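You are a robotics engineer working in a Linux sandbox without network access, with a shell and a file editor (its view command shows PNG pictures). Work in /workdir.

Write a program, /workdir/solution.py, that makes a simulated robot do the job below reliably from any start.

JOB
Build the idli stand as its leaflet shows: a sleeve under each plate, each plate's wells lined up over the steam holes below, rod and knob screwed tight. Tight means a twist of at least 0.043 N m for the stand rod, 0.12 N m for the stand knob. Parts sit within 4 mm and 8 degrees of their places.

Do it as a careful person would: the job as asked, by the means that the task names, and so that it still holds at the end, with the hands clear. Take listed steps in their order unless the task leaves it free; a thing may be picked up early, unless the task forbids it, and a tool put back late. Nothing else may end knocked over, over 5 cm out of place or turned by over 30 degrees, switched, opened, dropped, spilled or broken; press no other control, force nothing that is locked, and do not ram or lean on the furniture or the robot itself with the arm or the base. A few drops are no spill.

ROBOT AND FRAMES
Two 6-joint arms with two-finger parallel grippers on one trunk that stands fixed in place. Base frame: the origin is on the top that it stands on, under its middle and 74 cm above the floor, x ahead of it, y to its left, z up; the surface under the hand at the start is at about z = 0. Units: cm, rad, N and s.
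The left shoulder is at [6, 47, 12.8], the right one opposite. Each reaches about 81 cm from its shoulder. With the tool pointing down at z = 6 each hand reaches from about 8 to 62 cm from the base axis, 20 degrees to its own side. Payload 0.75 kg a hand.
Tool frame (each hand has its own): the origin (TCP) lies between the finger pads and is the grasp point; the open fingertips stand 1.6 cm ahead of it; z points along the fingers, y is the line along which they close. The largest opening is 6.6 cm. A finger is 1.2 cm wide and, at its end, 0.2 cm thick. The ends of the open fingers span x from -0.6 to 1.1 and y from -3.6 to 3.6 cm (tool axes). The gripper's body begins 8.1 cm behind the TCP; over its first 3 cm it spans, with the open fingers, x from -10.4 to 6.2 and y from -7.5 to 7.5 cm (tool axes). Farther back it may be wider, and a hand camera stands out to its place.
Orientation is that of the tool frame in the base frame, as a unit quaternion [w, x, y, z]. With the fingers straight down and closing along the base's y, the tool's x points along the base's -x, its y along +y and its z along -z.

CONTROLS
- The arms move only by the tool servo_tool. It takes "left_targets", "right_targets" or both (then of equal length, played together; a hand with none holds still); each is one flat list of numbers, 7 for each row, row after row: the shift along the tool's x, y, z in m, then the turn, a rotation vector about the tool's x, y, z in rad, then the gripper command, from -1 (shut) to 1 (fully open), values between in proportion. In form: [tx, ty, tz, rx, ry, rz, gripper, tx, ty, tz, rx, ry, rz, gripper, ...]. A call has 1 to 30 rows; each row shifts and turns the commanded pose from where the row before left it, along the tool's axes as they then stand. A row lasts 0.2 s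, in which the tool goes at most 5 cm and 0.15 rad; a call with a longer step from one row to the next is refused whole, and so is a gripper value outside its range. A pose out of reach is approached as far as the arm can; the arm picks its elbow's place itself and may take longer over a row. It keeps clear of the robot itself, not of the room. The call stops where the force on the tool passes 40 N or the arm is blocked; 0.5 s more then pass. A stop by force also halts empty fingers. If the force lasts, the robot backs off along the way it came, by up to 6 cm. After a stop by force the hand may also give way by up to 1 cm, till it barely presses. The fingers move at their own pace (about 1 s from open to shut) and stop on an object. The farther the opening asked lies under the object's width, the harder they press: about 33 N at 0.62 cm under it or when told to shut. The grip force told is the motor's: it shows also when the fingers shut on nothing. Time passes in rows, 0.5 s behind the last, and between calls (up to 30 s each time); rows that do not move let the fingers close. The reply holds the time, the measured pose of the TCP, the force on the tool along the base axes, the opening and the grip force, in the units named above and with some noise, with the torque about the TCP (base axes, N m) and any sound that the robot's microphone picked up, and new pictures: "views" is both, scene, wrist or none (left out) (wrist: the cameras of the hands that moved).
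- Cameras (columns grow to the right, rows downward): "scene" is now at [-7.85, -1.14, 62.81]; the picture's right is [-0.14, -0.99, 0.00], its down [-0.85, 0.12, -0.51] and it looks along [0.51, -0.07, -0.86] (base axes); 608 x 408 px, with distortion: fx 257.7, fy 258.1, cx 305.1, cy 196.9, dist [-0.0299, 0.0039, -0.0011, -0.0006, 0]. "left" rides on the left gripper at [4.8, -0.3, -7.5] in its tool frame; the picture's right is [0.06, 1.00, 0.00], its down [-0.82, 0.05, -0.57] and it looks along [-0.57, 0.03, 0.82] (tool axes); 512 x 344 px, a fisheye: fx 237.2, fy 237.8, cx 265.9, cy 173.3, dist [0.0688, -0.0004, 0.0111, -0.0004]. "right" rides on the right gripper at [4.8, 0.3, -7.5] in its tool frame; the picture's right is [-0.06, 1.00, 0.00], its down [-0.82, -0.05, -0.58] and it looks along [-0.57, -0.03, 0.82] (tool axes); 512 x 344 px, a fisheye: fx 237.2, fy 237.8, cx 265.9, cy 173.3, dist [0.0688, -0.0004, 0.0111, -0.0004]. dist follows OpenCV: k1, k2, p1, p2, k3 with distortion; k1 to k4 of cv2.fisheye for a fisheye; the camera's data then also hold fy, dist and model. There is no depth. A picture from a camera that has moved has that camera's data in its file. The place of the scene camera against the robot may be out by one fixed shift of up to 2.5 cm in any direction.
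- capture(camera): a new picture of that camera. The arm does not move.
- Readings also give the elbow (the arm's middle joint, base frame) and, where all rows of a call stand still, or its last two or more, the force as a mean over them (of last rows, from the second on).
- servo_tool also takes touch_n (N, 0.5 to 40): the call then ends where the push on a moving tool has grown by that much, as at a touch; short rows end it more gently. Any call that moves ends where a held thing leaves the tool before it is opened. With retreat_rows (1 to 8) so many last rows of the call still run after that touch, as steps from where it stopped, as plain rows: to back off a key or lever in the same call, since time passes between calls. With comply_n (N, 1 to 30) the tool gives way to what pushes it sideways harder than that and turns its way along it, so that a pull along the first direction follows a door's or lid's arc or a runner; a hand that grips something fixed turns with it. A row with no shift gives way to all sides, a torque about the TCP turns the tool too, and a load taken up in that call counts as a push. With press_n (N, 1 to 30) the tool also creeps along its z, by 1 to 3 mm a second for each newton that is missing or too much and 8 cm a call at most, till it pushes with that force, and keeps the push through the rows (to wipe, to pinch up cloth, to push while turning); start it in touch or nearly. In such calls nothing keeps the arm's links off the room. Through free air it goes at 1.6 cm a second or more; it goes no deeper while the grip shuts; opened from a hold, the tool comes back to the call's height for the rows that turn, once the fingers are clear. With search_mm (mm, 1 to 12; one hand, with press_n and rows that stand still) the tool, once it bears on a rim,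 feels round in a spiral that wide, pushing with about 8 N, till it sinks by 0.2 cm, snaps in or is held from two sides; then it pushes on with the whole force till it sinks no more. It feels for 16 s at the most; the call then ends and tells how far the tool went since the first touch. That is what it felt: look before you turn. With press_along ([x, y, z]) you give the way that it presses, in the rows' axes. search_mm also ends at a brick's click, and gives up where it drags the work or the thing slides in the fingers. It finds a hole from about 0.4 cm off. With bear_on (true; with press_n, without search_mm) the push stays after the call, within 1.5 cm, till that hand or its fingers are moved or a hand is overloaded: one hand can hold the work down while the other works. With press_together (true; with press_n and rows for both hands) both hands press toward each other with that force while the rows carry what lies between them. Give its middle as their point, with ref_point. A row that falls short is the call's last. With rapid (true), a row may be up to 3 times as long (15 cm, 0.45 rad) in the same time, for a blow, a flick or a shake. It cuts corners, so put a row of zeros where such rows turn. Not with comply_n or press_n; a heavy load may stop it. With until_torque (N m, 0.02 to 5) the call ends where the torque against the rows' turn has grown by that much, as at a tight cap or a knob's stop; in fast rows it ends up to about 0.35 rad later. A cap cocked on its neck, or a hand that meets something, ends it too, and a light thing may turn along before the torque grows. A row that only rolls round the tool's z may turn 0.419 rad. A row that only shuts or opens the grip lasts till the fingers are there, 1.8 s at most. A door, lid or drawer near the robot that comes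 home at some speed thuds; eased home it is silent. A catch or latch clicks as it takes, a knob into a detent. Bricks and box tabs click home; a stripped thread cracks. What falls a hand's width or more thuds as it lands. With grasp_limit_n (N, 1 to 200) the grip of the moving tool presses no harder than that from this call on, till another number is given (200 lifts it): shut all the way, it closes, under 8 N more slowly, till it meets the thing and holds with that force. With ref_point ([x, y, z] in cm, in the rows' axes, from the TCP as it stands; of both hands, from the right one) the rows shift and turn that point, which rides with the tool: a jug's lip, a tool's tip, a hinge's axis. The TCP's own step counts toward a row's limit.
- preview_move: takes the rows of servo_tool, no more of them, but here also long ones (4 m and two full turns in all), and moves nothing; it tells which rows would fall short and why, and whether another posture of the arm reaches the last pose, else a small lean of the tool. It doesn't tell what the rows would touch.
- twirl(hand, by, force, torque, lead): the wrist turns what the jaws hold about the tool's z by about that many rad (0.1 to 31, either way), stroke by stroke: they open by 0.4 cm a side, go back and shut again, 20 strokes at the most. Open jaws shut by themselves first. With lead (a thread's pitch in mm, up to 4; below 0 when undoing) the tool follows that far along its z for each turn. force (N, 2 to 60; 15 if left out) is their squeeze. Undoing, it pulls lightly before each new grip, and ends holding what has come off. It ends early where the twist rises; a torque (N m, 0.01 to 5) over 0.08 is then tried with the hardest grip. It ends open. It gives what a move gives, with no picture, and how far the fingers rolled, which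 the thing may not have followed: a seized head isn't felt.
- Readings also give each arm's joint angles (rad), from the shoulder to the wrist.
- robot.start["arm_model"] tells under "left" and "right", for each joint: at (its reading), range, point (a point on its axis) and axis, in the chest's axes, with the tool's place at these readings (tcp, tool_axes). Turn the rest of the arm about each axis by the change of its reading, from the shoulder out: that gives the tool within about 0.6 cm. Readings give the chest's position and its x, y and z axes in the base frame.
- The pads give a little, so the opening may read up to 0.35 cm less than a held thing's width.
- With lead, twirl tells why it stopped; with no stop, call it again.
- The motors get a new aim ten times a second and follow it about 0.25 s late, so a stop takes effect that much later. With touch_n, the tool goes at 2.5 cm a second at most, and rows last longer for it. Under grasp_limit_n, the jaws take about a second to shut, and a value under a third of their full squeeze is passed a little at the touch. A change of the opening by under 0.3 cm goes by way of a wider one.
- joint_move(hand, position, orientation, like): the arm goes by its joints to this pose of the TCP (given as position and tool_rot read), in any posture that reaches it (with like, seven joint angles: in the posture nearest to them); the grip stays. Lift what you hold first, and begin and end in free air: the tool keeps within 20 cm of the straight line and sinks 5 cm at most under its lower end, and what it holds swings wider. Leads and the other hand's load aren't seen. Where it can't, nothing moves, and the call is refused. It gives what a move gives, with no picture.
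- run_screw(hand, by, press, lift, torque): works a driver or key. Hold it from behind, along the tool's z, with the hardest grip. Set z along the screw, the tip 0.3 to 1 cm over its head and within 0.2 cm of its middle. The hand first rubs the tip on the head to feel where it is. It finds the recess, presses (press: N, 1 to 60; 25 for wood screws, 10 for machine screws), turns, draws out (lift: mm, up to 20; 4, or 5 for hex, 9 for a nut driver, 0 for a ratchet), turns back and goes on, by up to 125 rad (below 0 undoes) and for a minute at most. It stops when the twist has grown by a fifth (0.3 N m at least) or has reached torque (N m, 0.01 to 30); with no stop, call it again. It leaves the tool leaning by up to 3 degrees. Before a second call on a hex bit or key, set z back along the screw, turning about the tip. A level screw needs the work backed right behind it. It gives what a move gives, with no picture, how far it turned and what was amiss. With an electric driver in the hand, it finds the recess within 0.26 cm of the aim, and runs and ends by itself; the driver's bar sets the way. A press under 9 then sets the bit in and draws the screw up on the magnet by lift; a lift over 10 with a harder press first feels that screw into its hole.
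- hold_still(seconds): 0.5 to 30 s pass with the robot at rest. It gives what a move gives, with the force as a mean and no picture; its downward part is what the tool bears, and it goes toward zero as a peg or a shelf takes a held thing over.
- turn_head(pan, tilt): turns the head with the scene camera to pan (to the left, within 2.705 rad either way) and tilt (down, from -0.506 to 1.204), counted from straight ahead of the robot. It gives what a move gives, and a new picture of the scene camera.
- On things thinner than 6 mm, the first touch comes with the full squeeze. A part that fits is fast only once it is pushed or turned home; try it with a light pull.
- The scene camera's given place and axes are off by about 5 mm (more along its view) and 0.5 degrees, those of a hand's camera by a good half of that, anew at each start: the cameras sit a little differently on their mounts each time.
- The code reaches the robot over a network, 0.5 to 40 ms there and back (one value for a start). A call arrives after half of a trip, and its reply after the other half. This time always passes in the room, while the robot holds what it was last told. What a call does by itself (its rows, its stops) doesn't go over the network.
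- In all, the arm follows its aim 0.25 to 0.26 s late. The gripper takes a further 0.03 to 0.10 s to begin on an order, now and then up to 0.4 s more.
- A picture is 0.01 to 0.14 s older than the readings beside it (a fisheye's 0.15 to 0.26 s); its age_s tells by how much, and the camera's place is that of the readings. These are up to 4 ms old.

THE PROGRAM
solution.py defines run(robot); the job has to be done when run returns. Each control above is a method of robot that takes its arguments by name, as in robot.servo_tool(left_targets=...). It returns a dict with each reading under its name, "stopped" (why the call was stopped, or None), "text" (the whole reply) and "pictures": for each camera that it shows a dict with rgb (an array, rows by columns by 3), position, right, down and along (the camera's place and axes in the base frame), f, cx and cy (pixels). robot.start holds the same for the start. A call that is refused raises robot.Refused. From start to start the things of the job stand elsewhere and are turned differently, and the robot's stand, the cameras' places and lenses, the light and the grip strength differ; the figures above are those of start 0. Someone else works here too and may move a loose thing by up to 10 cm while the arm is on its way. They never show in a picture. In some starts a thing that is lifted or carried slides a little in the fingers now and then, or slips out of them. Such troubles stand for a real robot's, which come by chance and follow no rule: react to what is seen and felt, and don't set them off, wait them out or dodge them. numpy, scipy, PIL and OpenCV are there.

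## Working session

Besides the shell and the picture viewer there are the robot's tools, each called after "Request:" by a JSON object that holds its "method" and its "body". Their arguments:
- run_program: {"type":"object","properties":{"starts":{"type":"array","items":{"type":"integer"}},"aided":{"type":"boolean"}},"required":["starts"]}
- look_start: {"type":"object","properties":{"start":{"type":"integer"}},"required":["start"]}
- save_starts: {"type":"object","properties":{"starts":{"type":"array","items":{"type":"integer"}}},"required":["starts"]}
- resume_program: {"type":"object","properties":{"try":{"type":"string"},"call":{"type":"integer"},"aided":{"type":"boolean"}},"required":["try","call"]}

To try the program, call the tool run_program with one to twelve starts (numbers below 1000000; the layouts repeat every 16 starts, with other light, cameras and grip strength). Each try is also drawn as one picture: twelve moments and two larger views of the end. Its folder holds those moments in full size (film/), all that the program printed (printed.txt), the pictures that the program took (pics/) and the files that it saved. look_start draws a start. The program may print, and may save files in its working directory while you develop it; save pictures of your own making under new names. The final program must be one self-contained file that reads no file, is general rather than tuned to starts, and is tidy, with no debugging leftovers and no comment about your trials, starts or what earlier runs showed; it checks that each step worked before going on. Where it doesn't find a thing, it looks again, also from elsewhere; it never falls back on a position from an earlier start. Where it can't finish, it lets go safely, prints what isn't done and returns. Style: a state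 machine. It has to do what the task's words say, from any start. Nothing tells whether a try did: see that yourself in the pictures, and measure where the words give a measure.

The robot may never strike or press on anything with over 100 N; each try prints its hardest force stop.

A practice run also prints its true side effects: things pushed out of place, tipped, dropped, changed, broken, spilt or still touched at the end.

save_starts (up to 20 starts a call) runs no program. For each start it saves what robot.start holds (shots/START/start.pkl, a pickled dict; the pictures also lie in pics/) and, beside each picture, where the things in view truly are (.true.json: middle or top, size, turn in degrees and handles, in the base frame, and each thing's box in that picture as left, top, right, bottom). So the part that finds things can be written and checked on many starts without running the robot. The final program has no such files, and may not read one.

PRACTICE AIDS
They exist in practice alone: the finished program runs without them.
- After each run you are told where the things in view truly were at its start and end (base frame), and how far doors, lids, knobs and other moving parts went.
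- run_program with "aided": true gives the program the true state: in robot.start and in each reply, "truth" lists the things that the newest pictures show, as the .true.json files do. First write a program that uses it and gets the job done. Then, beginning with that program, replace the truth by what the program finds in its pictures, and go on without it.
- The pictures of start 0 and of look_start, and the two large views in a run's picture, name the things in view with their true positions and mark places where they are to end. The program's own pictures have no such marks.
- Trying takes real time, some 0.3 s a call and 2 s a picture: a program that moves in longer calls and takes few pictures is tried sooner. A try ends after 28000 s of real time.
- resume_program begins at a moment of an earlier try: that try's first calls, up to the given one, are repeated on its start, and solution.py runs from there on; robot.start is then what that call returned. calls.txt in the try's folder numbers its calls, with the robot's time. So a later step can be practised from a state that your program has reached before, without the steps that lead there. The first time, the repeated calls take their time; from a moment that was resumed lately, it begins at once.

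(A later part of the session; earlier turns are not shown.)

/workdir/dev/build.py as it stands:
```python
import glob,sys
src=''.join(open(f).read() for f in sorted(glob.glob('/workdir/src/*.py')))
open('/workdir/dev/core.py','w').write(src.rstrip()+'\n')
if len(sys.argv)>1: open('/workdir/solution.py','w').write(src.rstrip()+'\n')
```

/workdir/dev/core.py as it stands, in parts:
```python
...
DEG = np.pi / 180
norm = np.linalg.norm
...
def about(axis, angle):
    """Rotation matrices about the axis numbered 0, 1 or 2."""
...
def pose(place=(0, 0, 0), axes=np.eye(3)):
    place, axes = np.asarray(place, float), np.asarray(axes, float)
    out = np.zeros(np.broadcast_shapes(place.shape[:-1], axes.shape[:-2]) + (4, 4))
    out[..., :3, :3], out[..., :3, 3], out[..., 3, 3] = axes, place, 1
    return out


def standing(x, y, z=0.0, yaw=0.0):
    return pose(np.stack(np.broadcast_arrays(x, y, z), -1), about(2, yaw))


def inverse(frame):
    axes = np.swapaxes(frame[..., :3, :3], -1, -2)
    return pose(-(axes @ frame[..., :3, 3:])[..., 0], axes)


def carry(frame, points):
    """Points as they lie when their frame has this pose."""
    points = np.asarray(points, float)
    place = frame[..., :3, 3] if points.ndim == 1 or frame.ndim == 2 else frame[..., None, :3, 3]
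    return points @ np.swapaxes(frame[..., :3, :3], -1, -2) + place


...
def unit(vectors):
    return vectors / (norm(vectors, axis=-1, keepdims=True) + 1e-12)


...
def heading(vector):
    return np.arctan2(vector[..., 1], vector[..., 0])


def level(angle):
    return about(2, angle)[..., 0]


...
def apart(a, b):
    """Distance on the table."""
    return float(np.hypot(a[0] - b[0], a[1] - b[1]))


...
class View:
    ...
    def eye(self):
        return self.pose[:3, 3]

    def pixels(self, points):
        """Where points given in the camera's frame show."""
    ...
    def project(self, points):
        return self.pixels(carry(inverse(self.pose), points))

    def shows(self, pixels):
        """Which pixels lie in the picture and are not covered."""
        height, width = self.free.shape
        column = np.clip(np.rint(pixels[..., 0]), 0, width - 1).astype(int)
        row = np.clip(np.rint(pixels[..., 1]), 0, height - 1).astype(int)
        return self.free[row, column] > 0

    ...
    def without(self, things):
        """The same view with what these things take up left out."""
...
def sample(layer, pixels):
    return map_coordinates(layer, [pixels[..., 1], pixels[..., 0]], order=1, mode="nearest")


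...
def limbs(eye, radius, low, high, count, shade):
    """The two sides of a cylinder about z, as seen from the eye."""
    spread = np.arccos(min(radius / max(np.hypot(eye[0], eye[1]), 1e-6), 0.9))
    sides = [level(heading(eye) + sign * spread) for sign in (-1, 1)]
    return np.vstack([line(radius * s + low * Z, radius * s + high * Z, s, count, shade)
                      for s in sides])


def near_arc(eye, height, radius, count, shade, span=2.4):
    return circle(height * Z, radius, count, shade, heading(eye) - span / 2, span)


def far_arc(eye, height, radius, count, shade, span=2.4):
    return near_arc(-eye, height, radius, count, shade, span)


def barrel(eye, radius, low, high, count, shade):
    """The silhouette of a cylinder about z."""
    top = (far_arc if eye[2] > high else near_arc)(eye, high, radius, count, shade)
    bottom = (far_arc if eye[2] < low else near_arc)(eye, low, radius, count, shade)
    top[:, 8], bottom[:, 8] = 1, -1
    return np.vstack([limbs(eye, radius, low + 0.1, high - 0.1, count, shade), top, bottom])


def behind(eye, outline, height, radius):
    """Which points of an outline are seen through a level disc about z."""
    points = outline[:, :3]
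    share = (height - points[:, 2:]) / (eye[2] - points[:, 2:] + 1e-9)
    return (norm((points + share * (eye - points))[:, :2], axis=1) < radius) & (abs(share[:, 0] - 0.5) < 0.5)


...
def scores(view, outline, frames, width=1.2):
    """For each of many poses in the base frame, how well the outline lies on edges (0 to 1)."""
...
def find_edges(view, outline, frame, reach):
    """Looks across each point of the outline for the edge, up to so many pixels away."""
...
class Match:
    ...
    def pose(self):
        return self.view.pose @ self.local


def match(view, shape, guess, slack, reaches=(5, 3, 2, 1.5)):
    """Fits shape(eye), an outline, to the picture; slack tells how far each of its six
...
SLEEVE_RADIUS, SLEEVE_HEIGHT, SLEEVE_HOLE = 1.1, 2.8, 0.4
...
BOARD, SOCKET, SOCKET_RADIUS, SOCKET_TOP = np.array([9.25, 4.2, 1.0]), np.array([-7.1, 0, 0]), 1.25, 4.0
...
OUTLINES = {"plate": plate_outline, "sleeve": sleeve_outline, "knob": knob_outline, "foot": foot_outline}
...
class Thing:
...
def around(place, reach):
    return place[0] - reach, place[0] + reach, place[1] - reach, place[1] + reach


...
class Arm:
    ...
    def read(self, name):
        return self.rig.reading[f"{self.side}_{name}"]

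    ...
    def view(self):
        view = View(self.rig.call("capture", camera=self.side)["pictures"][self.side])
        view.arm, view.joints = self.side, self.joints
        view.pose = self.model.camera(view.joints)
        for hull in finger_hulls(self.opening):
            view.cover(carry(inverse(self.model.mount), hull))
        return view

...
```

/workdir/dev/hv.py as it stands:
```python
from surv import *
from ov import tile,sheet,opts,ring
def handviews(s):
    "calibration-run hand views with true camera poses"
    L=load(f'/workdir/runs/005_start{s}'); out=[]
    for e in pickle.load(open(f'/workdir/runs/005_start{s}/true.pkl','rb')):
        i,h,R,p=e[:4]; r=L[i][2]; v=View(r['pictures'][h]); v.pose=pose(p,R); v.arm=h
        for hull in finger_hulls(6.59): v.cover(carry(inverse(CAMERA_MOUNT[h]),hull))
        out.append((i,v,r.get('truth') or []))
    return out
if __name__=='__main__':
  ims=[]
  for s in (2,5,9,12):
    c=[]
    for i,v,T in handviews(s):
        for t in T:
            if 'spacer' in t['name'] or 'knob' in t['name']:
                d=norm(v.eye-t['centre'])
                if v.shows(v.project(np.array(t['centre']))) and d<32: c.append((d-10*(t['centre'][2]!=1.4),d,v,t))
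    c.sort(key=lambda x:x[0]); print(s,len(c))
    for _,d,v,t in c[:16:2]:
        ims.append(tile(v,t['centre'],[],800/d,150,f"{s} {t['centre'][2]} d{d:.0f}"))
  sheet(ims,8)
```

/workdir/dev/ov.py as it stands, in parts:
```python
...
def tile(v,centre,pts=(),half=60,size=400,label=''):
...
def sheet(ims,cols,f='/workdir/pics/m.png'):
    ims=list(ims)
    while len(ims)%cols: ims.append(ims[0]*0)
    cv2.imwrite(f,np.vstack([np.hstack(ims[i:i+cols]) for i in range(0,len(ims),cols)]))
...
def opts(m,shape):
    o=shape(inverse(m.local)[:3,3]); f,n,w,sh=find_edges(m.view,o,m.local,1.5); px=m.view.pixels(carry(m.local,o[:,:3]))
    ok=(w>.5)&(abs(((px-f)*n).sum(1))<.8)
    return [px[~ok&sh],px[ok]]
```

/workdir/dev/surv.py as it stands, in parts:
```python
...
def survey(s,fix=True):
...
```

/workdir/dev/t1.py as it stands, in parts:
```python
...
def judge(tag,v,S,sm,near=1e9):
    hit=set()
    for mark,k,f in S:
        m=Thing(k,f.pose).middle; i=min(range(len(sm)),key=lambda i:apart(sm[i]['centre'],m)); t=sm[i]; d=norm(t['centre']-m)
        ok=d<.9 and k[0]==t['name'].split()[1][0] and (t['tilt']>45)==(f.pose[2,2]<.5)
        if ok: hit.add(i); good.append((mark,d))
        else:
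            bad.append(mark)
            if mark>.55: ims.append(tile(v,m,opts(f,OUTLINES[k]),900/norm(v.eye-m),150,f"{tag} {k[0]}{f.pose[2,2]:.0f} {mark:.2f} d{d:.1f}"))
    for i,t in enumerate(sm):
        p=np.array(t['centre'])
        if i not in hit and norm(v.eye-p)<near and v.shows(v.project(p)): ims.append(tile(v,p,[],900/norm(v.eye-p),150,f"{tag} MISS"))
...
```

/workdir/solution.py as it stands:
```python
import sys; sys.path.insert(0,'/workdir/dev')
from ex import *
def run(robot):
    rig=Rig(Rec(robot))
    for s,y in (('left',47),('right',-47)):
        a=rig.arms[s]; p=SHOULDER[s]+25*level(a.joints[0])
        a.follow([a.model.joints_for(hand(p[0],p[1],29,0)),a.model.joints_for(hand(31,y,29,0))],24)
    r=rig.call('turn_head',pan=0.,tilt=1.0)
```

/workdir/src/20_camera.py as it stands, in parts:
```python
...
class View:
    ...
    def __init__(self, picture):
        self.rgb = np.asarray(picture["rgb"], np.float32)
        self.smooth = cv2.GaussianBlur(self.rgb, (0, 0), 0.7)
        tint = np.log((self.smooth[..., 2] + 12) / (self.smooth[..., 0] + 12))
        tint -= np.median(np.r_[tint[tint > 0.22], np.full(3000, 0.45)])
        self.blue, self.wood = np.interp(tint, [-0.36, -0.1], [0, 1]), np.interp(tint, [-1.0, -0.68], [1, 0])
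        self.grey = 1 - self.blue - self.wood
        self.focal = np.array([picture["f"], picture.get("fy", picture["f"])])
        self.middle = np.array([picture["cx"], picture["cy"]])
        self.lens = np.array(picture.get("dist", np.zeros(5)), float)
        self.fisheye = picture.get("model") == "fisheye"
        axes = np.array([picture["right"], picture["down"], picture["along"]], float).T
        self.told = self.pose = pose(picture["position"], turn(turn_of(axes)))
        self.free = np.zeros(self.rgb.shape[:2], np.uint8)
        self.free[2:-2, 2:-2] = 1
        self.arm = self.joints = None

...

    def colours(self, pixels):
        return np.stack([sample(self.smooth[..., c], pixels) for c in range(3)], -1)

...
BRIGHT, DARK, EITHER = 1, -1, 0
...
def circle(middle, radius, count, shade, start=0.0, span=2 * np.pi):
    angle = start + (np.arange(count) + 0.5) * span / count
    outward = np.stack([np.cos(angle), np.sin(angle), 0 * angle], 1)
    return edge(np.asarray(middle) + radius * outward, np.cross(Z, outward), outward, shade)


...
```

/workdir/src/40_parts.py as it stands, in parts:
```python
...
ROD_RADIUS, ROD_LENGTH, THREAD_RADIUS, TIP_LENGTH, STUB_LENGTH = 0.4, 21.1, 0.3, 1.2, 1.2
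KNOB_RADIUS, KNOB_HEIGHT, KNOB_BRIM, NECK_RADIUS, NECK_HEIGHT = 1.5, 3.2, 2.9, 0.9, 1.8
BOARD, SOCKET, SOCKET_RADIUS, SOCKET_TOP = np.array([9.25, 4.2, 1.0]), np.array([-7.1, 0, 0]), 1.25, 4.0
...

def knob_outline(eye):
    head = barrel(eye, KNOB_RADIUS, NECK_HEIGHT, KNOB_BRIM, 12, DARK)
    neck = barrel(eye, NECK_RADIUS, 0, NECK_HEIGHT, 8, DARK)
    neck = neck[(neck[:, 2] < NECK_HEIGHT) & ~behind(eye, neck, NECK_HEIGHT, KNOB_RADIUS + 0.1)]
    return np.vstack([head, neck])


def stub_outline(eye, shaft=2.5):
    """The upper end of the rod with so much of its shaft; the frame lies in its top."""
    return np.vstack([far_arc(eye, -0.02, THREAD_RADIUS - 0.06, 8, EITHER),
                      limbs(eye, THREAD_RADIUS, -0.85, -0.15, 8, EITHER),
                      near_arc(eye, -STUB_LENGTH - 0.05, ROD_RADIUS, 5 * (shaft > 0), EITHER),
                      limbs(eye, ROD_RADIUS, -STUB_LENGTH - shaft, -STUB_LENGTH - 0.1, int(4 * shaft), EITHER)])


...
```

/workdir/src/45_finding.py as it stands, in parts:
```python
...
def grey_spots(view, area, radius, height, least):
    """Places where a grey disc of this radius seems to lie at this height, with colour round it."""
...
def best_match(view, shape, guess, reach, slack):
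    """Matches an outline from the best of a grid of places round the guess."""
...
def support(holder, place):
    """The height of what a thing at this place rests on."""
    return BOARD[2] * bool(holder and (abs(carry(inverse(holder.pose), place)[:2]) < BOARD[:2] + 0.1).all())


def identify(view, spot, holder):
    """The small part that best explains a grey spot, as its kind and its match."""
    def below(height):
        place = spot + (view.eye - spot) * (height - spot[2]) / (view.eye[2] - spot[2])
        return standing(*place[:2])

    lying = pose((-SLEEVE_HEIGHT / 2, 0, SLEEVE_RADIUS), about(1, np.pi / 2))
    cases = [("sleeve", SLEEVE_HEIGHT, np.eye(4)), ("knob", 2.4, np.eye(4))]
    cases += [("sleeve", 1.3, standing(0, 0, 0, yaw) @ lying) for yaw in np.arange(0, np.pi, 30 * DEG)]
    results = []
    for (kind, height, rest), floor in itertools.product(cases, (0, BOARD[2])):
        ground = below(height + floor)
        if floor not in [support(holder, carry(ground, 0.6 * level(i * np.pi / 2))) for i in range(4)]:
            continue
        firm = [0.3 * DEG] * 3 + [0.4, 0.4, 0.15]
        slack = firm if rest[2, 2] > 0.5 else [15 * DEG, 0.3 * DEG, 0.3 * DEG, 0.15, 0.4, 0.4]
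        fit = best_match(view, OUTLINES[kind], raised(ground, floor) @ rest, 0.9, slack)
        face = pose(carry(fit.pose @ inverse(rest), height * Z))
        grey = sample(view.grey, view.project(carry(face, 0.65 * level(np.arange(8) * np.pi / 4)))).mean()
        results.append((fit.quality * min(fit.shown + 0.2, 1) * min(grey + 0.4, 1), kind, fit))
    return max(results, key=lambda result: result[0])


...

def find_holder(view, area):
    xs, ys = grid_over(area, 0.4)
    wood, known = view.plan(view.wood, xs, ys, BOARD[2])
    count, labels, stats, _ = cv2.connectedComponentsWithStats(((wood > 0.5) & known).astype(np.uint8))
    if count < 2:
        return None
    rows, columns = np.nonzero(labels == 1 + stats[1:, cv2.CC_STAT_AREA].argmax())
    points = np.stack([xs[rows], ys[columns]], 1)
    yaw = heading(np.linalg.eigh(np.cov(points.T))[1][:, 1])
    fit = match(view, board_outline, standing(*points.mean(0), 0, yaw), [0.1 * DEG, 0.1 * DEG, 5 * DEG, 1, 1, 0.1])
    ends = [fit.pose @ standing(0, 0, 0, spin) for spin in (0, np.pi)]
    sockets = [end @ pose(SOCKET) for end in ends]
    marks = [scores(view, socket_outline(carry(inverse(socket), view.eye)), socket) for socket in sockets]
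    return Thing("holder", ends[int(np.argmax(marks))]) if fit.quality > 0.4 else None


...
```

View /workdir/pics/m.png

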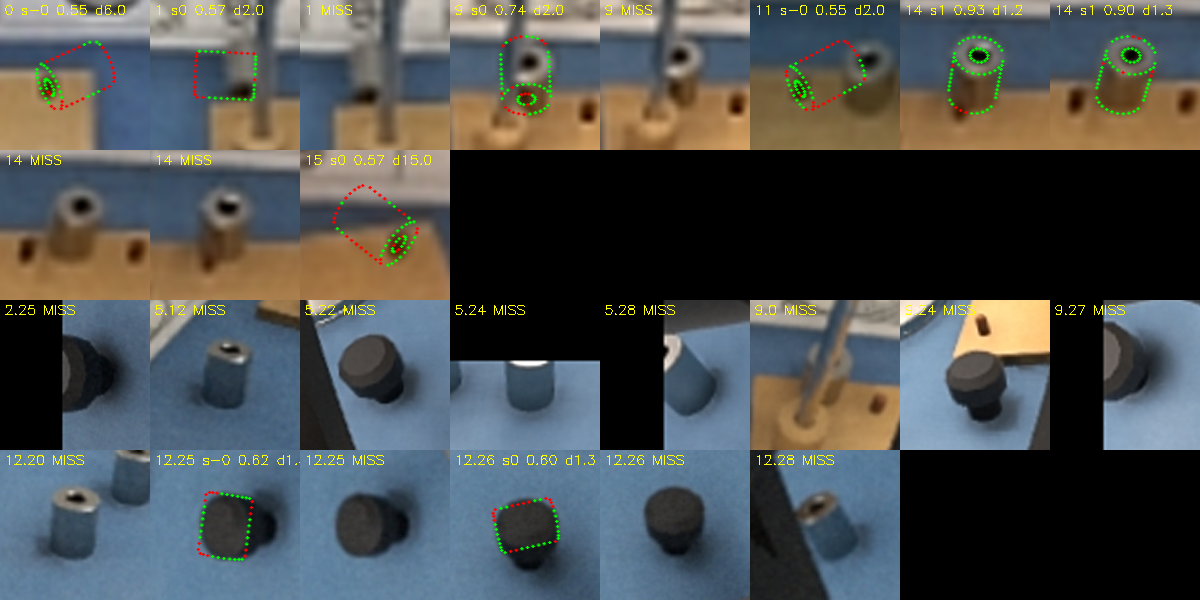

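```bash
cd /workdir && python3 - <<'E'
p='/workdir/src/45_finding.py'; s=open(p).read()
a=s.index('def identify'); b=s.index('def find_holder')
s=s[:a]+'''# The ways in which small parts rest: kind, radius and height of its grey spot, and its poses.
LYING = [standing(0, 0, 0, yaw) @ pose((-SLEEVE_HEIGHT / 2, 0, SLEEVE_RADIUS), about(1, np.pi / 2))
         for yaw in np.arange(0, np.pi, 30 * DEG)]
RESTS = [("sleeve", SLEEVE_RADIUS, SLEEVE_HEIGHT, [np.eye(4)]), ("knob", 1.8, 2.2, [np.eye(4)]),
         ("sleeve", 1.5, 1.3, LYING)]


def rate(view, kind, guess, face):
    """Matches a small part that rests on a level top and whose grey face lies so high above
    that.  Returns a mark up to 1, the kind and the match."""
    upright = guess[2, 2] > 0.5
    slack = [0.3 * DEG] * 3 + [0.4, 0.4, 0.15] if upright else [15 * DEG, 0.3 * DEG, 0.3 * DEG, 0.15, 0.4, 0.4]
    fit = best_match(view, OUTLINES[kind], guess, 0.9, slack)
    middle = carry(fit.pose, Z * (face if upright else SLEEVE_HEIGHT / 2))
    grey = sample(view.grey, view.project(middle + 0.65 * level(np.arange(8) * np.pi / 4))).mean()
    return fit.quality * min(fit.shown + 0.2, 1) * min(grey + 0.3, 1) * (1 if upright else 0.9), kind, fit


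def find_small_parts(view, area, others, holder):
    """The sleeves and knobs that lie between the other things, each as its kind and its match."""
    clear, rated, found = view.without(others), [], []
    for kind, radius, height, poses in RESTS:
        for spot, floor in itertools.product(grey_spots(clear, area, radius, height, 0.3), (0, BOARD[2])):
            place = spot + (view.eye - spot) * floor / (view.eye[2] - height)
            if floor in [support(holder, place + 0.7 * level(i * np.pi / 2)) for i in range(4)]:
                rated += [rate(view, kind, standing(*place[:2], floor) @ rest, height) for rest in poses]
    for mark, kind, fit in sorted(rated, key=lambda entry: -entry[0]):
        sight = carry(fit.local, 1.5 * Z)
        if mark > 0.55 and all(norm(np.cross(sight, unit(carry(other.local, 1.5 * Z)))) > 1.9 for _, other in found):
            found.append((kind, fit)); fit.mark = mark
    return found


'''+s[b:]
open(p,'w').write(s)
E
python3 dev/build.py; sed -i 's/for mark,k,f in S:/for k,f in S:\n        mark=f.mark/' dev/t1.py; cd dev && OMP_NUM_THREADS=1 python3 t1.py s && cp ../pics/m.png ../pics/a.png && OMP_NUM_THREADS=1 python3 t1.py h && python3 -c "
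import cv2,numpy as np
cv2.imwrite('../pics/m.png',np.vstack([cv2.imread('../pics/a.png'),cv2.imread('../pics/m.png')]))"
```

```text
(np.float64(-4.5), np.float64(72.5), np.float64(-72.5), np.float64(57.5)) 107 marks [0.71 0.77 0.83 0.9 ] d [0.06 0.11 0.19] bad 4 [0.8  0.91 0.93 0.93] 26.17431402206421 9
(np.float64(-4.5), np.float64(72.5), np.float64(-72.5), np.float64(57.5)) 84 marks [0.58 0.64 0.72 0.81] d [0.13 0.26 0.87] bad 1 [0.56 0.56 0.56 0.56] 32.65833401679993 15
```

View /workdir/pics/m.png

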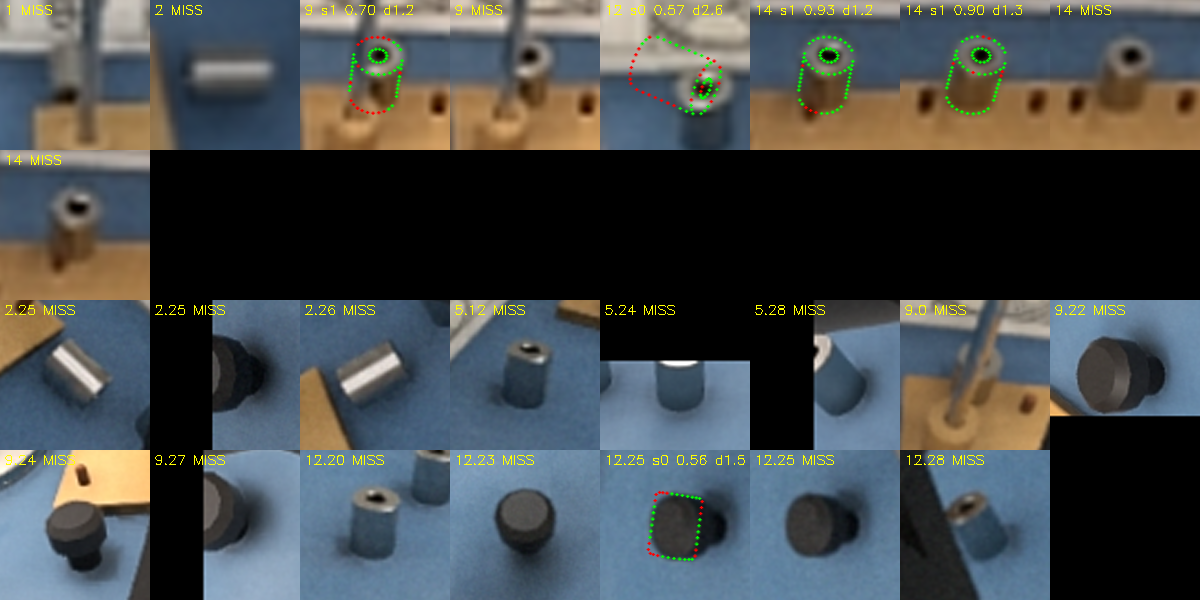

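```bash
cd /workdir/dev && cat > t2.py <<'E'
from hv import *
ims=[]
def do(tag,v,t):
    p=np.array(t['centre'])
    if 'knob' in t['name']: g=standing(*p[:2]); k='knob'; h=2.2
    else: g=standing(*p[:2],0,(t['yaw']+90)*DEG)@LYING[0]; k='sleeve'; h=1.3
    mark,_,f=rate(v,k,g,h)
    ims.append(tile(v,p,opts(f,OUTLINES[k]),650/norm(v.eye-p),200,f"{tag} m{mark:.2f} q{f.quality:.2f} {apart(Thing(k,f.pose).middle,p):.2f}"))
r,v,T=survey(2); do('s2',v,[t for t in T if t['tilt']>45][0])
for s,ii in ((2,(24,25,26,27,28)),(9,(22,24)),(12,(23,25,26)),(5,(22,23))):
    for i,v,T in handviews(s):
        if i in ii:
            for t in T:
                if (t['tilt']>45 if s==2 else 'knob' in t['name']) and v.shows(v.project(np.array(t['centre']))): do(f'{s}.{i}',v,t)
sheet(ims,6)
E
OMP_NUM_THREADS=1 python3 t2.py
```

```text
(no output)
```

View /workdir/pics/m.png

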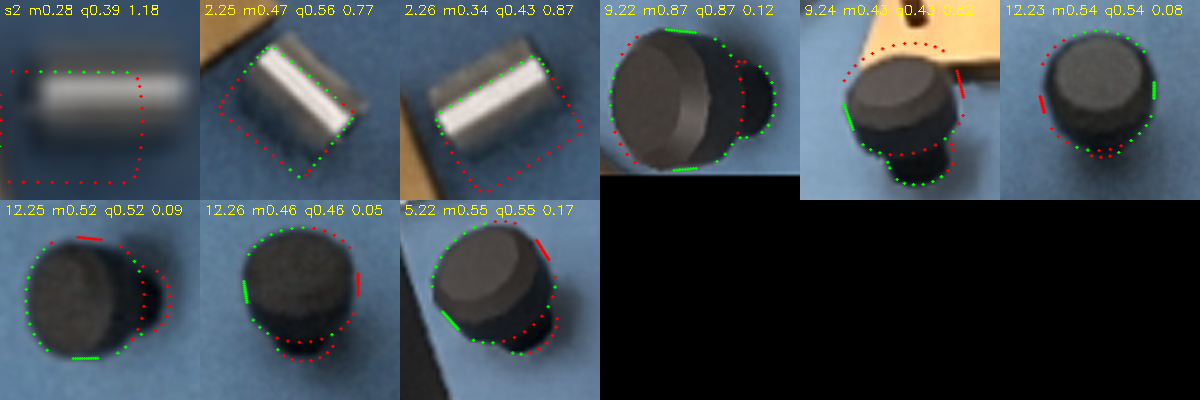

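```bash
cd /workdir/dev && cat > t2.py <<'E'
from hv import *
from scipy.optimize import minimize
V=[]
for s in (2,5,9,12):
    for i,v,T in handviews(s):
        for t in T:
            p=np.array(t['centre'])
            if 'knob' in t['name'] and norm(v.eye-p)<30 and v.shows(v.project(p+1.7*np.array([X,Y,-X,-Y,Z,-Z]))).all(): V.append((v,p))
print(len(V))
def shape(x):
    R,lo,br,rt,rn,top=x
    def f(eye):
        low=eye[2]-top<np.hypot(*eye[:2])*(top-br)/(R-rt)
        arc=far_arc(eye,top,rt,10,DARK,1.8) if low else far_arc(eye,br,R,10,DARK,1.8); arc[:,8]=1
        bot=near_arc(eye,lo,R,14,DARK,2.8); bot[:,8]=-1
        neck=barrel(eye,rn,0,lo,8,DARK); neck=neck[(neck[:,2]<lo)&~behind(eye,neck,lo,R+.15)]
        if len(neck): bot=bot[abs(bot[:,:2]@unit(np.array([-eye[1],eye[0]])))>rn]
        return np.vstack([limbs(eye,R,lo+.1,br-.1,5,DARK),arc,bot,neck,near_arc(eye,top,rt,8,BRIGHT,2.)])
    return f
x=np.array([1.42,1.7,2.9,1.15,.85,3.2])
F=[best_match(v,shape(x),standing(*p[:2]),.3,[.3*DEG]*3+[.3,.3,.05]) for v,p in V]
for it in range(4):
    E=[find_edges(f.view,shape(x)(inverse(f.local)[:3,3]),f.local,2.5) for f in F]; x0=x.copy()
    def res(y):
        out=[]
        for k,(f,(fo,n,w,sh)) in enumerate(zip(F,E)):
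            eye=inverse(f.local)[:3,3]; o0=shape(x0)(eye); P=o0[:,:3].copy()
            r=np.hypot(P[:,0],P[:,1]); d=y[:6]-x0
            for rr,dd in ((x0[0],d[0]),(x0[3],d[3]),(x0[4],d[4])): m=abs(r-rr)<1e-6; P[m,:2]*=1+dd/rr
            for zz,dd in ((x0[1],d[1]),(x0[2],d[2]),(x0[5],d[5])): P[abs(o0[:,2]-zz)<1e-6,2]+=dd
            P=P+y[6+3*k:9+3*k]
            out+=[((f.view.pixels(carry(f.local,P))-fo)*n).sum(1)*w,y[6+3*k:9+3*k]*[3,3,30]]
        return np.concatenate(out+[[(y[5]-3.2)*100]])
    x=least_squares(res,np.r_[x,np.zeros(3*len(F))],loss='soft_l1',f_scale=.4).x[:6]; print(x)
    F=[match(v,shape(x),standing(*f.pose[:2,3]),[.3*DEG]*3+[.3,.3,.05],(3,2,1.5)) for f,(v,p) in zip(F,V)]
print([round(f.quality,2) for f in F])
sheet([tile(v,p,opts(f,shape(x)),650/norm(v.eye-p),200,f"{apart(f.pose[:3,3],p):.2f}") for f,(v,p) in zip(F,V)],6)
E
OMP_NUM_THREADS=1 python3 t2.py
```

```text
9
[1.43 1.73 2.84 1.08 0.82 3.2 ]
[1.42 1.78 2.9  1.04 0.78 3.2 ]
[1.43 1.74 2.82 1.07 0.81 3.2 ]
[1.42 1.78 2.9  1.03 0.78 3.2 ]
[1.0, 0.99, 1.0, 0.96, 0.73, 0.7, 0.89, 1.0, 0.87]
```

View /workdir/pics/m.png

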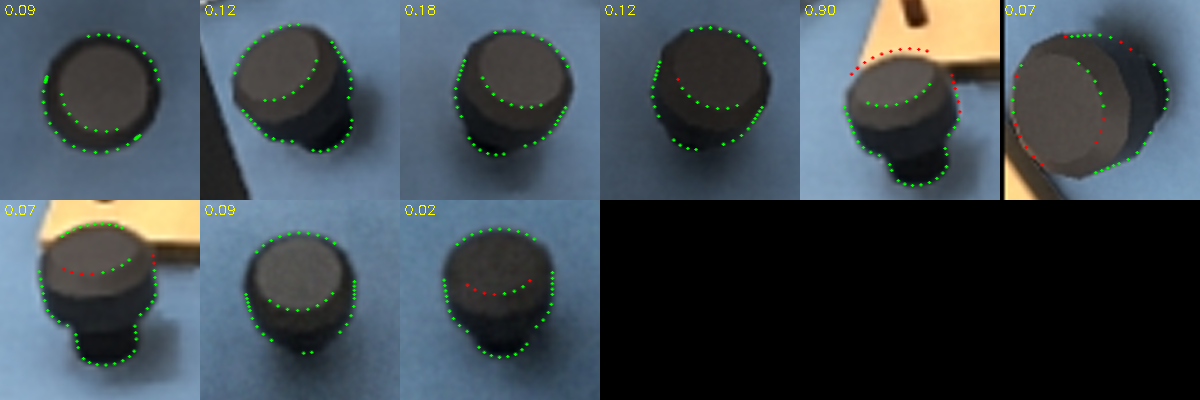

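```bash
cd /workdir && python3 - <<'E'
p='/workdir/src/40_parts.py'; s=open(p).read()
s=s.replace("KNOB_RADIUS, KNOB_HEIGHT, KNOB_BRIM, NECK_RADIUS, NECK_HEIGHT = 1.5, 3.2, 2.9, 0.9, 1.8","KNOB_RADIUS, KNOB_HEIGHT, KNOB_BRIM, KNOB_CROWN, NECK_RADIUS, NECK_HEIGHT = 1.44, 3.2, 2.86, 1.06, 0.81, 1.76")
a=s.index('def knob_outline'); b=s.index('def stub_outline')
s=s[:a]+'''def sleeve_side(eye):
    """The half of a sleeve's side that faces the eye."""
    ends = [near_arc(eye, height, SLEEVE_RADIUS - 0.1, 10, BRIGHT, 2.2) for height in (0, SLEEVE_HEIGHT)]
    ends[0][:, 6:9], ends[1][:, 6:9] = -Z, Z
    return np.vstack([limbs(eye, SLEEVE_RADIUS - 0.1, 0.2, SLEEVE_HEIGHT - 0.2, 10, BRIGHT), *ends])


def knob_outline(eye):
    steep = eye[2] - KNOB_HEIGHT > np.hypot(*eye[:2])
    top = far_arc(eye, *((KNOB_BRIM, KNOB_RADIUS) if steep else (KNOB_HEIGHT, KNOB_CROWN)), 10, DARK, 1.8)
    chin = near_arc(eye, NECK_HEIGHT, KNOB_RADIUS, 14, DARK, 2.8)
    top[:, 8], chin[:, 8] = 1, -1
    neck = barrel(eye, NECK_RADIUS, 0, NECK_HEIGHT, 8, DARK)
    neck = neck[(neck[:, 2] < NECK_HEIGHT) & ~behind(eye, neck, NECK_HEIGHT, KNOB_RADIUS + 0.15)]
    if len(neck):
        chin = chin[abs(chin[:, :3] @ level(heading(eye) + np.pi / 2)) > NECK_RADIUS]
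    return np.vstack([limbs(eye, KNOB_RADIUS, NECK_HEIGHT + 0.1, KNOB_BRIM - 0.1, 5, DARK), top, chin, neck,
                      near_arc(eye, KNOB_HEIGHT, KNOB_CROWN, 6, BRIGHT, 2.0)])


'''+s[b:]
open(p,'w').write(s)
p='/workdir/src/20_camera.py'; s=open(p).read()
s=s.replace('''    def colours(self, pixels):''','''    def greyed(self):
        """The same view with its grey layer for a picture."""
        view = copy.copy(self)
        view.smooth = np.dstack([100 + 100 * self.grey] * 3)
        return view

    def colours(self, pixels):''')
open(p,'w').write(s)
p='/workdir/src/45_finding.py'; s=open(p).read()
a=s.index('    upright = guess[2, 2] > 0.5'); b=s.index('    middle = carry(fit.pose, Z')
s=s[:a]+'''    upright = guess[2, 2] > 0.5
    if upright:
        fit = best_match(view, OUTLINES[kind], guess, 0.9, [0.3 * DEG] * 3 + [0.4, 0.4, 0.15])
    else:
        fit = best_match(view.greyed(), sleeve_side, guess, 0.6, [15 * DEG, 0.3 * DEG, 0.3 * DEG, 0.15, 0.4, 0.4])
'''+s[b:]
s=s.replace("(1 if upright else 0.9)","(1 if upright else 0.75)")
open(p,'w').write(s)
E
python3 dev/build.py; cd dev && OMP_NUM_THREADS=1 python3 t1.py s && cp ../pics/m.png ../pics/a.png && OMP_NUM_THREADS=1 python3 t1.py h && python3 -c "
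import cv2,numpy as np
cv2.imwrite('../pics/m.png',np.vstack([cv2.imread('../pics/a.png'),cv2.imread('../pics/m.png')]))"
```

```text
(np.float64(-4.5), np.float64(72.5), np.float64(-72.5), np.float64(57.5)) 108 marks [0.56 0.77 0.83 0.89] d [0.06 0.11 0.21] bad 3 [0.9  0.92 0.93 0.93] 30.581260919570923 7
(np.float64(-4.5), np.float64(72.5), np.float64(-72.5), np.float64(57.5)) 88 marks [0.61 0.68 0.75 0.83] d [0.13 0.26 0.87] bad 1 [0.75 0.75 0.75 0.75] 31.11034846305847 11
```

View /workdir/pics/m.png

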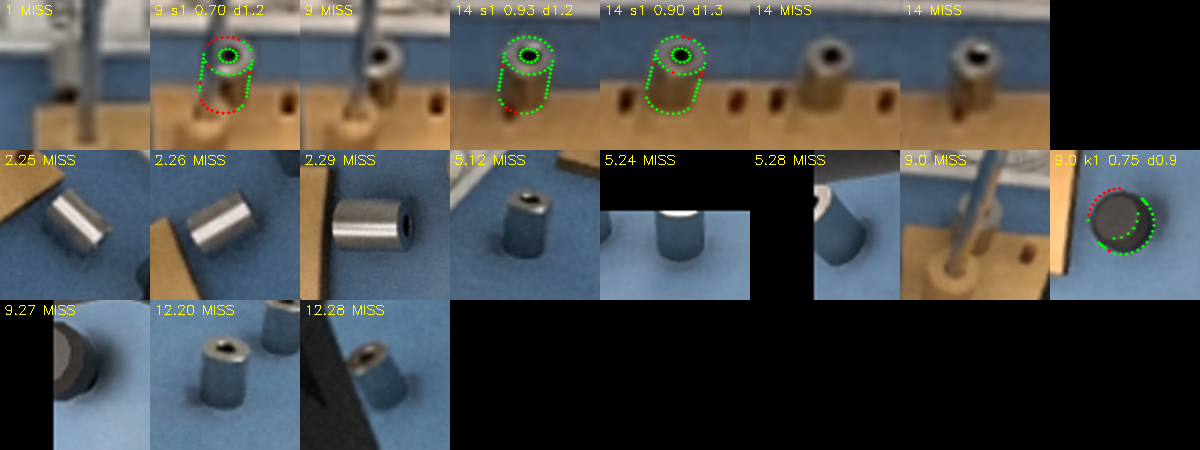

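```bash
cd /workdir/dev && cat > t2.py <<'E'
from hv import *
ims=[]
def do(tag,v,t):
    p=np.array(t['centre']); g=standing(*p[:2],0,(t['yaw']+90)*DEG)@LYING[0]; k='sleeve'; h=1.3
    mark,_,f=rate(v,k,g,h); w=max(1.5,.3*237/norm(v.eye-p))
    sc=scores(f.view,sleeve_side(inverse(f.local)[:3,3]),f.pose,w); f.view.rgb=f.view.smooth*1.2
    ims.append(tile(f.view,p,opts(f,sleeve_side),750/norm(v.eye-p),200,f"{tag} s{sc:.2f} q{f.quality:.2f} {apart(Thing(k,f.pose).middle,p):.2f}"))
    print(heading(f.pose[:,2])/DEG,t['yaw'],[x.round(1) for x in grey_spots(v,around(p,8),1.5,1.3,.3)])
for s in (1,2): r,v,T=survey(s); do('s2',v,[t for t in T if t['tilt']>45][0])
for i,v,T in handviews(2):
    for t in T:
        if t['tilt']>45 and v.shows(v.project(np.array(t['centre']))) and norm(v.eye-t['centre'])<45: do(f'{s}.{i}',v,t)
sheet(ims,6)
E
OMP_NUM_THREADS=1 python3 t2.py
```

```text
-172.45647122529178 94.0 [array([37.3, -1.3,  1.3]), array([43.9, -2.8,  1.3]), array([49.6, -9.1,  1.3]), array([49.6,  3.8,  1.3]), array([46.9, -7.6,  1.3])]
-89.24414335670025 -178.0 [array([ 44.3, -15.4,   1.3]), array([ 47.6, -20.2,   1.3]), array([ 36.8, -21.1,   1.3])]
-89.2070276603434 -178.0 [array([ 44.3, -15.4,   1.3])]
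-89.07067776508887 -178.0 [array([ 44.3, -15.4,   1.3]), array([ 47.3, -19.9,   1.3])]
-89.61571103814279 -178.0 [array([ 44.3, -16.3,   1.3]), array([ 43.7, -13.3,   1.3])]
-90.93627569377556 -178.0 [array([ 37.1, -22. ,   1.3]), array([ 47.6, -18.7,   1.3]), array([ 44. , -15.4,   1.3])]
-88.48254384329104 -178.0 [array([ 44.3, -15.1,   1.3]), array([ 37.4, -21.7,   1.3])]
-87.69759302946935 -178.0 [array([ 44.3, -15.1,   1.3]), array([ 37.1, -21.7,   1.3])]
-88.17811309567352 -178.0 [array([ 44.3, -14.8,   1.3]), array([ 46.7, -19.3,   1.3])]
-88.53766126149326 -178.0 [array([ 43.7, -14.2,   1.3]), array([ 46.1, -17.8,   1.3])]
-86.71017531938529 -178.0 [array([ 48.8, -17.2,   1.3]), array([ 44.6, -13.6,   1.3]), array([ 38.9, -22. ,   1.3]), array([ 43.1, -16.3,   1.3])]
```

View /workdir/pics/m.png

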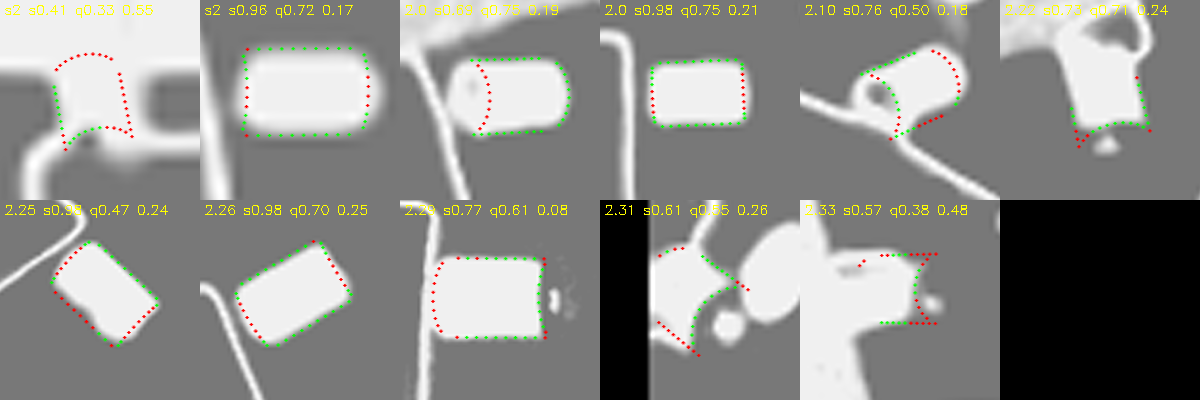

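```bash
cd /workdir && python3 - <<'E'
p='/workdir/src/20_camera.py'; s=open(p).read()
s=s.replace('''        self.grey = 1 - self.blue - self.wood
''','''        seam = np.minimum(*[cv2.dilate(layer, np.ones((5, 5))) for layer in (self.blue, self.wood)])
        self.grey = (1 - self.blue - self.wood) * (1 - seam)
''')
open(p,'w').write(s)
p='/workdir/src/45_finding.py'; s=open(p).read()
a=s.index('def rate('); b=s.index('def find_small_parts')
s=s[:a]+'''def rate(view, clear, kind, guess, face):
    """Matches a small part that rests on a level top and whose grey face lies so high above
    that.  Returns a mark up to 1, the kind and the match."""
    if guess[2, 2] < 0.5:
        fit = best_match(clear.greyed(), sleeve_side, guess, 0.6, [15 * DEG, 0.3 * DEG, 0.3 * DEG, 0.15, 0.4, 0.4])
        eye = inverse(fit.local)[:3, 3]
        return 0.72 * scores(fit.view, sleeve_side(eye), fit.pose, max(1.5, 80 / norm(eye))), kind, fit
    fit = best_match(view, OUTLINES[kind], guess, 0.9, [0.3 * DEG] * 3 + [0.4, 0.4, 0.15])
    grey = sample(view.grey, view.project(carry(fit.pose, circle(face * Z, 0.65, 8, EITHER)[:, :3]))).mean()
    return fit.quality * min(fit.shown + 0.2, 1) * min(grey + 0.4, 1), kind, fit


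'''+s[b:]
s=s.replace("rate(view, kind, standing","rate(view, clear, kind, standing")
open(p,'w').write(s)
E
python3 dev/build.py; cd dev && OMP_NUM_THREADS=1 python3 t1.py s && cp ../pics/m.png ../pics/a.png && OMP_NUM_THREADS=1 python3 t1.py h && python3 -c "
import cv2,numpy as np
cv2.imwrite('../pics/m.png',np.vstack([cv2.imread('../pics/a.png'),cv2.imread('../pics/m.png')]))"; cd ..; sed -n 3,60p runs/022_start0/solution.py; sed -n 3,60p runs/024_start0/solution.py; cat runs/024_start0/printed.txt | cut -c1-150 | head -40
```

```text
(np.float64(-4.5), np.float64(72.5), np.float64(-72.5), np.float64(57.5)) 108 marks [0.69 0.77 0.83 0.89] d [0.06 0.11 0.21] bad 3 [0.9  0.92 0.93 0.93] 26.45067071914673 7
(np.float64(-4.5), np.float64(72.5), np.float64(-72.5), np.float64(57.5)) 92 marks [0.61 0.67 0.73 0.83] d [0.13 0.27 0.87] bad 1 [0.75 0.75 0.75 0.75] 32.145899057388306 8
def run(robot):
    rig=restore(robot,'rod4'); L,R=rig.arms['left'],rig.arms['right']; L.forget_aim(); L.grip=1.; G=gauge(rig,t0(0))
    rod=carry(G,[30.0,7.5,0])
    L.slide(raised(L.tool,7)); R.set_opening(2); R.slide(raised(R.tool,4)); R.slide(shifted(R.tool,[0,-14,8]),15)
    jgo(L,hand(22,20,28,-70,35))
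    s=carry(G,[17.9,7.9,1.9]); T=held(hand(*s,-73,35),0,(.3,0,.3)); L.grip=2*4.2/6.6-1
    L.slide(shifted(T,[-1,4,7]),15); L.view()
    for d in (3,1.5,.6,0): L.slide(raised(T,d),6)
    rep(L,T); L.set_opening(0); rep(L,T); L.view(); tell(rig,'sleeve',s)
    L.slide(raised(T,8),15); L.slide(hand(23,16,26,-60,35),15); L.view()
    T=held(hand(rod[0],rod[1],21.7+1.9,-59,35),0,(.3,0,.3))
    for d in (4,2.7,1.6,.9): L.slide(raised(T,d),8)
    L.view(); rep(L,T); tell(rig,'sleeve',rod+[0,0,24]); tell(rig,'rod'); save(rig,'sl1'); print('saved',rig.robot.n)
    for d in (.4,-.3,-1,-2,-3.5): L.slide(raised(T,d),4,free=False); rep(L,raised(T,d),d)
    L.view(); tell(rig,'sleeve',rod+[0,0,20]); tell(rig,'rod')
    L.slide(raised(T,-12),5,free=False); rep(L,raised(T,-12)); L.view(); tell(rig,'sleeve',rod+[0,0,12]); tell(rig,'rod')
    L.set_opening(3.6); print(extra(rig)); L.slide(shifted(L.tool,-6*level(-59*DEG)),10);  L.view(); tell(rig,'sleeve',rod+[0,0,3]); tell(rig,'rod')
    L.slide(hand(20,28,22,-50,35),20)
    p=carry(G,[28.7,-20.2,0]); T=rimgrip(p,6.85,1.67,50,30,-1)
    R.slide(raised(T,6),15); R.view()
    for d in (3,1.5,.6,0): R.slide(raised(T,d),6)
    rep(R,T); R.set_opening(0); rep(R,T); R.view(); tell(rig,'plate',p)
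    R.slide(raised(T,6),8); R.view(); tell(rig,'plate',p)
    R.slide(raised(T,18),15); R.view(); tell(rig,'plate',p+[0,0,18]); save(rig,'pl1'); print('saved',rig.robot.n)
    rig.call('hold_still',seconds=10); R.view(); tell(rig,'plate',p+[0,0,18])
def run(robot):
    rig=restore(robot,'pl2'); L,R=rig.arms['left'],rig.arms['right']; G=gauge(rig,t0(0))
    rod=carry(G,[30.0,7.5,0])
    v=R.view(); guess=G@standing(23.85,-13.2,16.9,(-73-30)*DEG)
    def fit(v,guess,tag):
        m=match(v,plate_outline,guess,[.1,.1,.1,1,1,1],(10,6,3,2,1.5)); P=m.pose
        print('  fit',tag,round(m.quality,2),round(m.shown,2),carry(inverse(G),carry(P,[0,0,1.2])),P[:2,2]/DEG,round(heading(P[:,0])/DEG+30,1),'inhand',carry(inverse(R.tool),carry(P,[0,0,1.52])))
        return inverse(R.tool)@P
    H=fit(v,guess,''); tell(rig,'plate',guess[:3,3]); yaw=heading((R.tool@H)[:,0])
    def goal(z,off=(0,0)): return standing(rod[0]+off[0],rod[1]+off[1],z-1.52,yaw)@inverse(H)
    R.slide(goal(21,(-5,-12)),10); R.view(); R.slide(goal(26.5,(-4,-9)),10); R.view(); R.slide(goal(26,(0,0)),10); v=R.view(); H=fit(v,R.tool@H,'over'); tell(rig,'plate',rod+[0,0,25])
    save(rig,'pl3'); print('saved',rig.robot.n)
    for off in ((.3,0),(-.2,0),(0,.14),(0,0)):
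        for z in (24.5,23.3,22.5): R.slide(goal(z,off),6)
        rep(R,goal(z,off),off); v=R.view(); fit(v,R.tool@H,'above')
        for z in (21.7,21.1): R.slide(goal(z,off),4,free=False)
        rep(R,goal(z,off),off); v=R.view(); fit(v,R.tool@H,'down'); tell(rig,'plate',rod+[0,0,21]); tell(rig,'rod')
        if off!=(0,0): R.slide(goal(25.5,off),6)
    for z in (20.3,19.5,18): R.slide(goal(z),4,free=False); rep(R,goal(z),z)
    v=R.view(); fit(v,R.tool@H,'down'); tell(rig,'plate',rod+[0,0,18]); tell(rig,'rod')
    R.slide(goal(5.6),6,free=False); rep(R,goal(5.6)); v=R.view(); fit(v,R.tool@H,'down'); tell(rig,'plate',rod+[0,0,5]); tell(rig,'rod')
    R.slide(goal(4.9),3,free=False); rep(R,goal(4.9)); R.set_opening(1.6); R.slide(raised(R.tool,5),6); R.view(); tell(rig,'plate',rod+[0,0,5]); tell(rig,'rod')
    save(rig,'pl4'); print('saved',rig.robot.n)
  fit  0.9 0.7 [ 23.8  -13.07  18.28] [-1.47  0.56] -72.9 inhand [0.28 6.72 2.45]
   T plate [23.9, -13.1, 18.3] -73.0 2 [16.8, 19.9]
  fit over 0.89 0.7 [29.9   7.39 25.42] [-0.07  0.14] -72.6 inhand [0.28 6.72 2.45]
   T plate [30.1, 7.3, 25.7] -73.0 0 [24.4, 26.9]
saved 7
10 (0.3, 0) miss [ 0.01 -0.04 -0.28] [-0.39  0.15 -0.17] F [3.3, 5.3, 1.7] w 0.01 32.4 
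  fit above 0.89 0.7 [30.32  7.46 21.88] [0.11 0.41] -73.1 inhand [0.28 6.72 2.46]
13 (0.3, 0) miss [ 0.08 -0.03  0.38] [ 0.5  -0.06 -0.21] F [3.4, 4.2, 1.9] w 0.01 33.1 
  fit down 0.91 0.68 [30.33  7.48 21.47] [ 2.   -1.67] -72.7 inhand [0.18 6.76 2.19]
   T plate [30.5, 7.4, 21.7] -73.0 2 [20.1, 23.3]
   T rod [30.0, 7.5, 11.2] -114.0 0 [0.6, 21.7]
18 (-0.2, 0) miss [-0.07  0.09 -0.05] [-0.11  0.11  0.04] F [3.7, 4.8, 1.4] w 0.01 33.0 
  fit above 0.9 0.7 [29.73  7.58 22.12] [0.05 0.16] -72.9 inhand [0.28 6.72 2.46]
21 (-0.2, 0) miss [ 0.08 -0.12  0.15] [ 0.19 -0.03 -0.12] F [0.9, 1.4, -1.7] w 0.01 33.2 
  fit down 0.92 0.7 [29.89  7.39 20.94] [-0.05 -0.16] -73.1 inhand [0.28 6.72 2.45]
   T plate [30.1, 7.3, 21.2] -74.0 1 [19.9, 22.5]
   T rod [30.0, 7.5, 11.2] -114.0 0 [0.6, 21.7]
26 (0, 0.14) miss [ 0.02 -0.06 -0.23] [-0.06  0.06 -0.1 ] F [3.9, 6.1, 0.5] w 0.01 33.2 
  fit above 0.89 0.7 [30.02  7.59 21.94] [0.04 0.11] -73.0 inhand [0.28 6.72 2.46]
29 (0, 0.14) miss [-0.14  0.03 -0.16] [0.12 0.17 0.18] F [1.8, 2.1, -1.7] w 0.01 33.1 
  fit down 0.91 0.7 [29.84  7.66 20.64] [ 0.15 -0.1 ] -72.7 inhand [0.28 6.72 2.47]
   T plate [30.1, 7.6, 20.9] -73.0 0 [19.6, 22.2]
   T rod [30.0, 7.5, 11.2] -114.0 0 [0.6, 21.7]
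34 (0, 0) miss [ 0.17 -0.04 -0.26] [-0.21  0.27 -0.1 ] F [3.6, 4.9, 0.2] w 0.01 33.0 
  fit above 0.89 0.7 [30.17  7.47 21.92] [0.29 0.27] -73.0 inhand [0.28 6.73 2.47]
37 (0, 0) miss [-0.06 -0.08  0.02] [-0.1  -0.1   0.07] F [0.5, 1.2, -0.5] w 0.01 32.8 
  fit down 0.91 0.7 [29.93  7.42 20.78] [-0.1   0.13] -72.9 inhand [0.28 6.72 2.46]
   T plate [30.1, 7.3, 21.0] -73.0 0 [19.8, 22.3]
   T rod [30.0, 7.5, 11.2] -114.0 0 [0.6, 21.7]
39 20.3 miss [0.04 0.   0.14] [ 0.02  0.01 -0.01] F [1.4, 1.2, 1.7] w 0.01 33.2 
40 19.5 miss [-0.07  0.06  0.63] [ 0.73 -0.37  0.04] F [2.2, 3.7, 0.2] w 0.01 32.8 
41 18 miss [-0.11 -0.06  0.17] [ 0.32 -0.01 -0.04] F [1.2, 4.0, 0.2] w 0.01 33.0 
  fit down 0.86 0.7 [29.89  7.46 17.93] [ 0.42 -0.49] -73.0 inhand [0.24 6.73 2.41]
   T plate [30.1, 7.4, 18.2] -74.0 1 [16.9, 19.5]
   T rod [30.0, 7.5, 11.2] -114.0 0 [0.6, 21.7]
43  miss [-0.22 -0.06  0.79] [ 0.97 -0.4   0.01] F [0.4, 1.1, 1.3] w 0.01 32.9 
  fit down 0.79 0.7 [29.81  7.5   6.11] [-0.36 -0.96] -73.1 inhand [0.26 6.72 2.46]
   T plate [30.0, 7.4, 6.4] -74.0 1 [4.9, 7.8]
   T rod [30.0, 7.5, 11.2] -114.0 0 [0.6, 21.7]
45  miss [-0.04  0.1   1.04] [ 0.91 -1.03  0.34] F [-3.2, -3.8, -1.3] w 0.01 32.3 
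```

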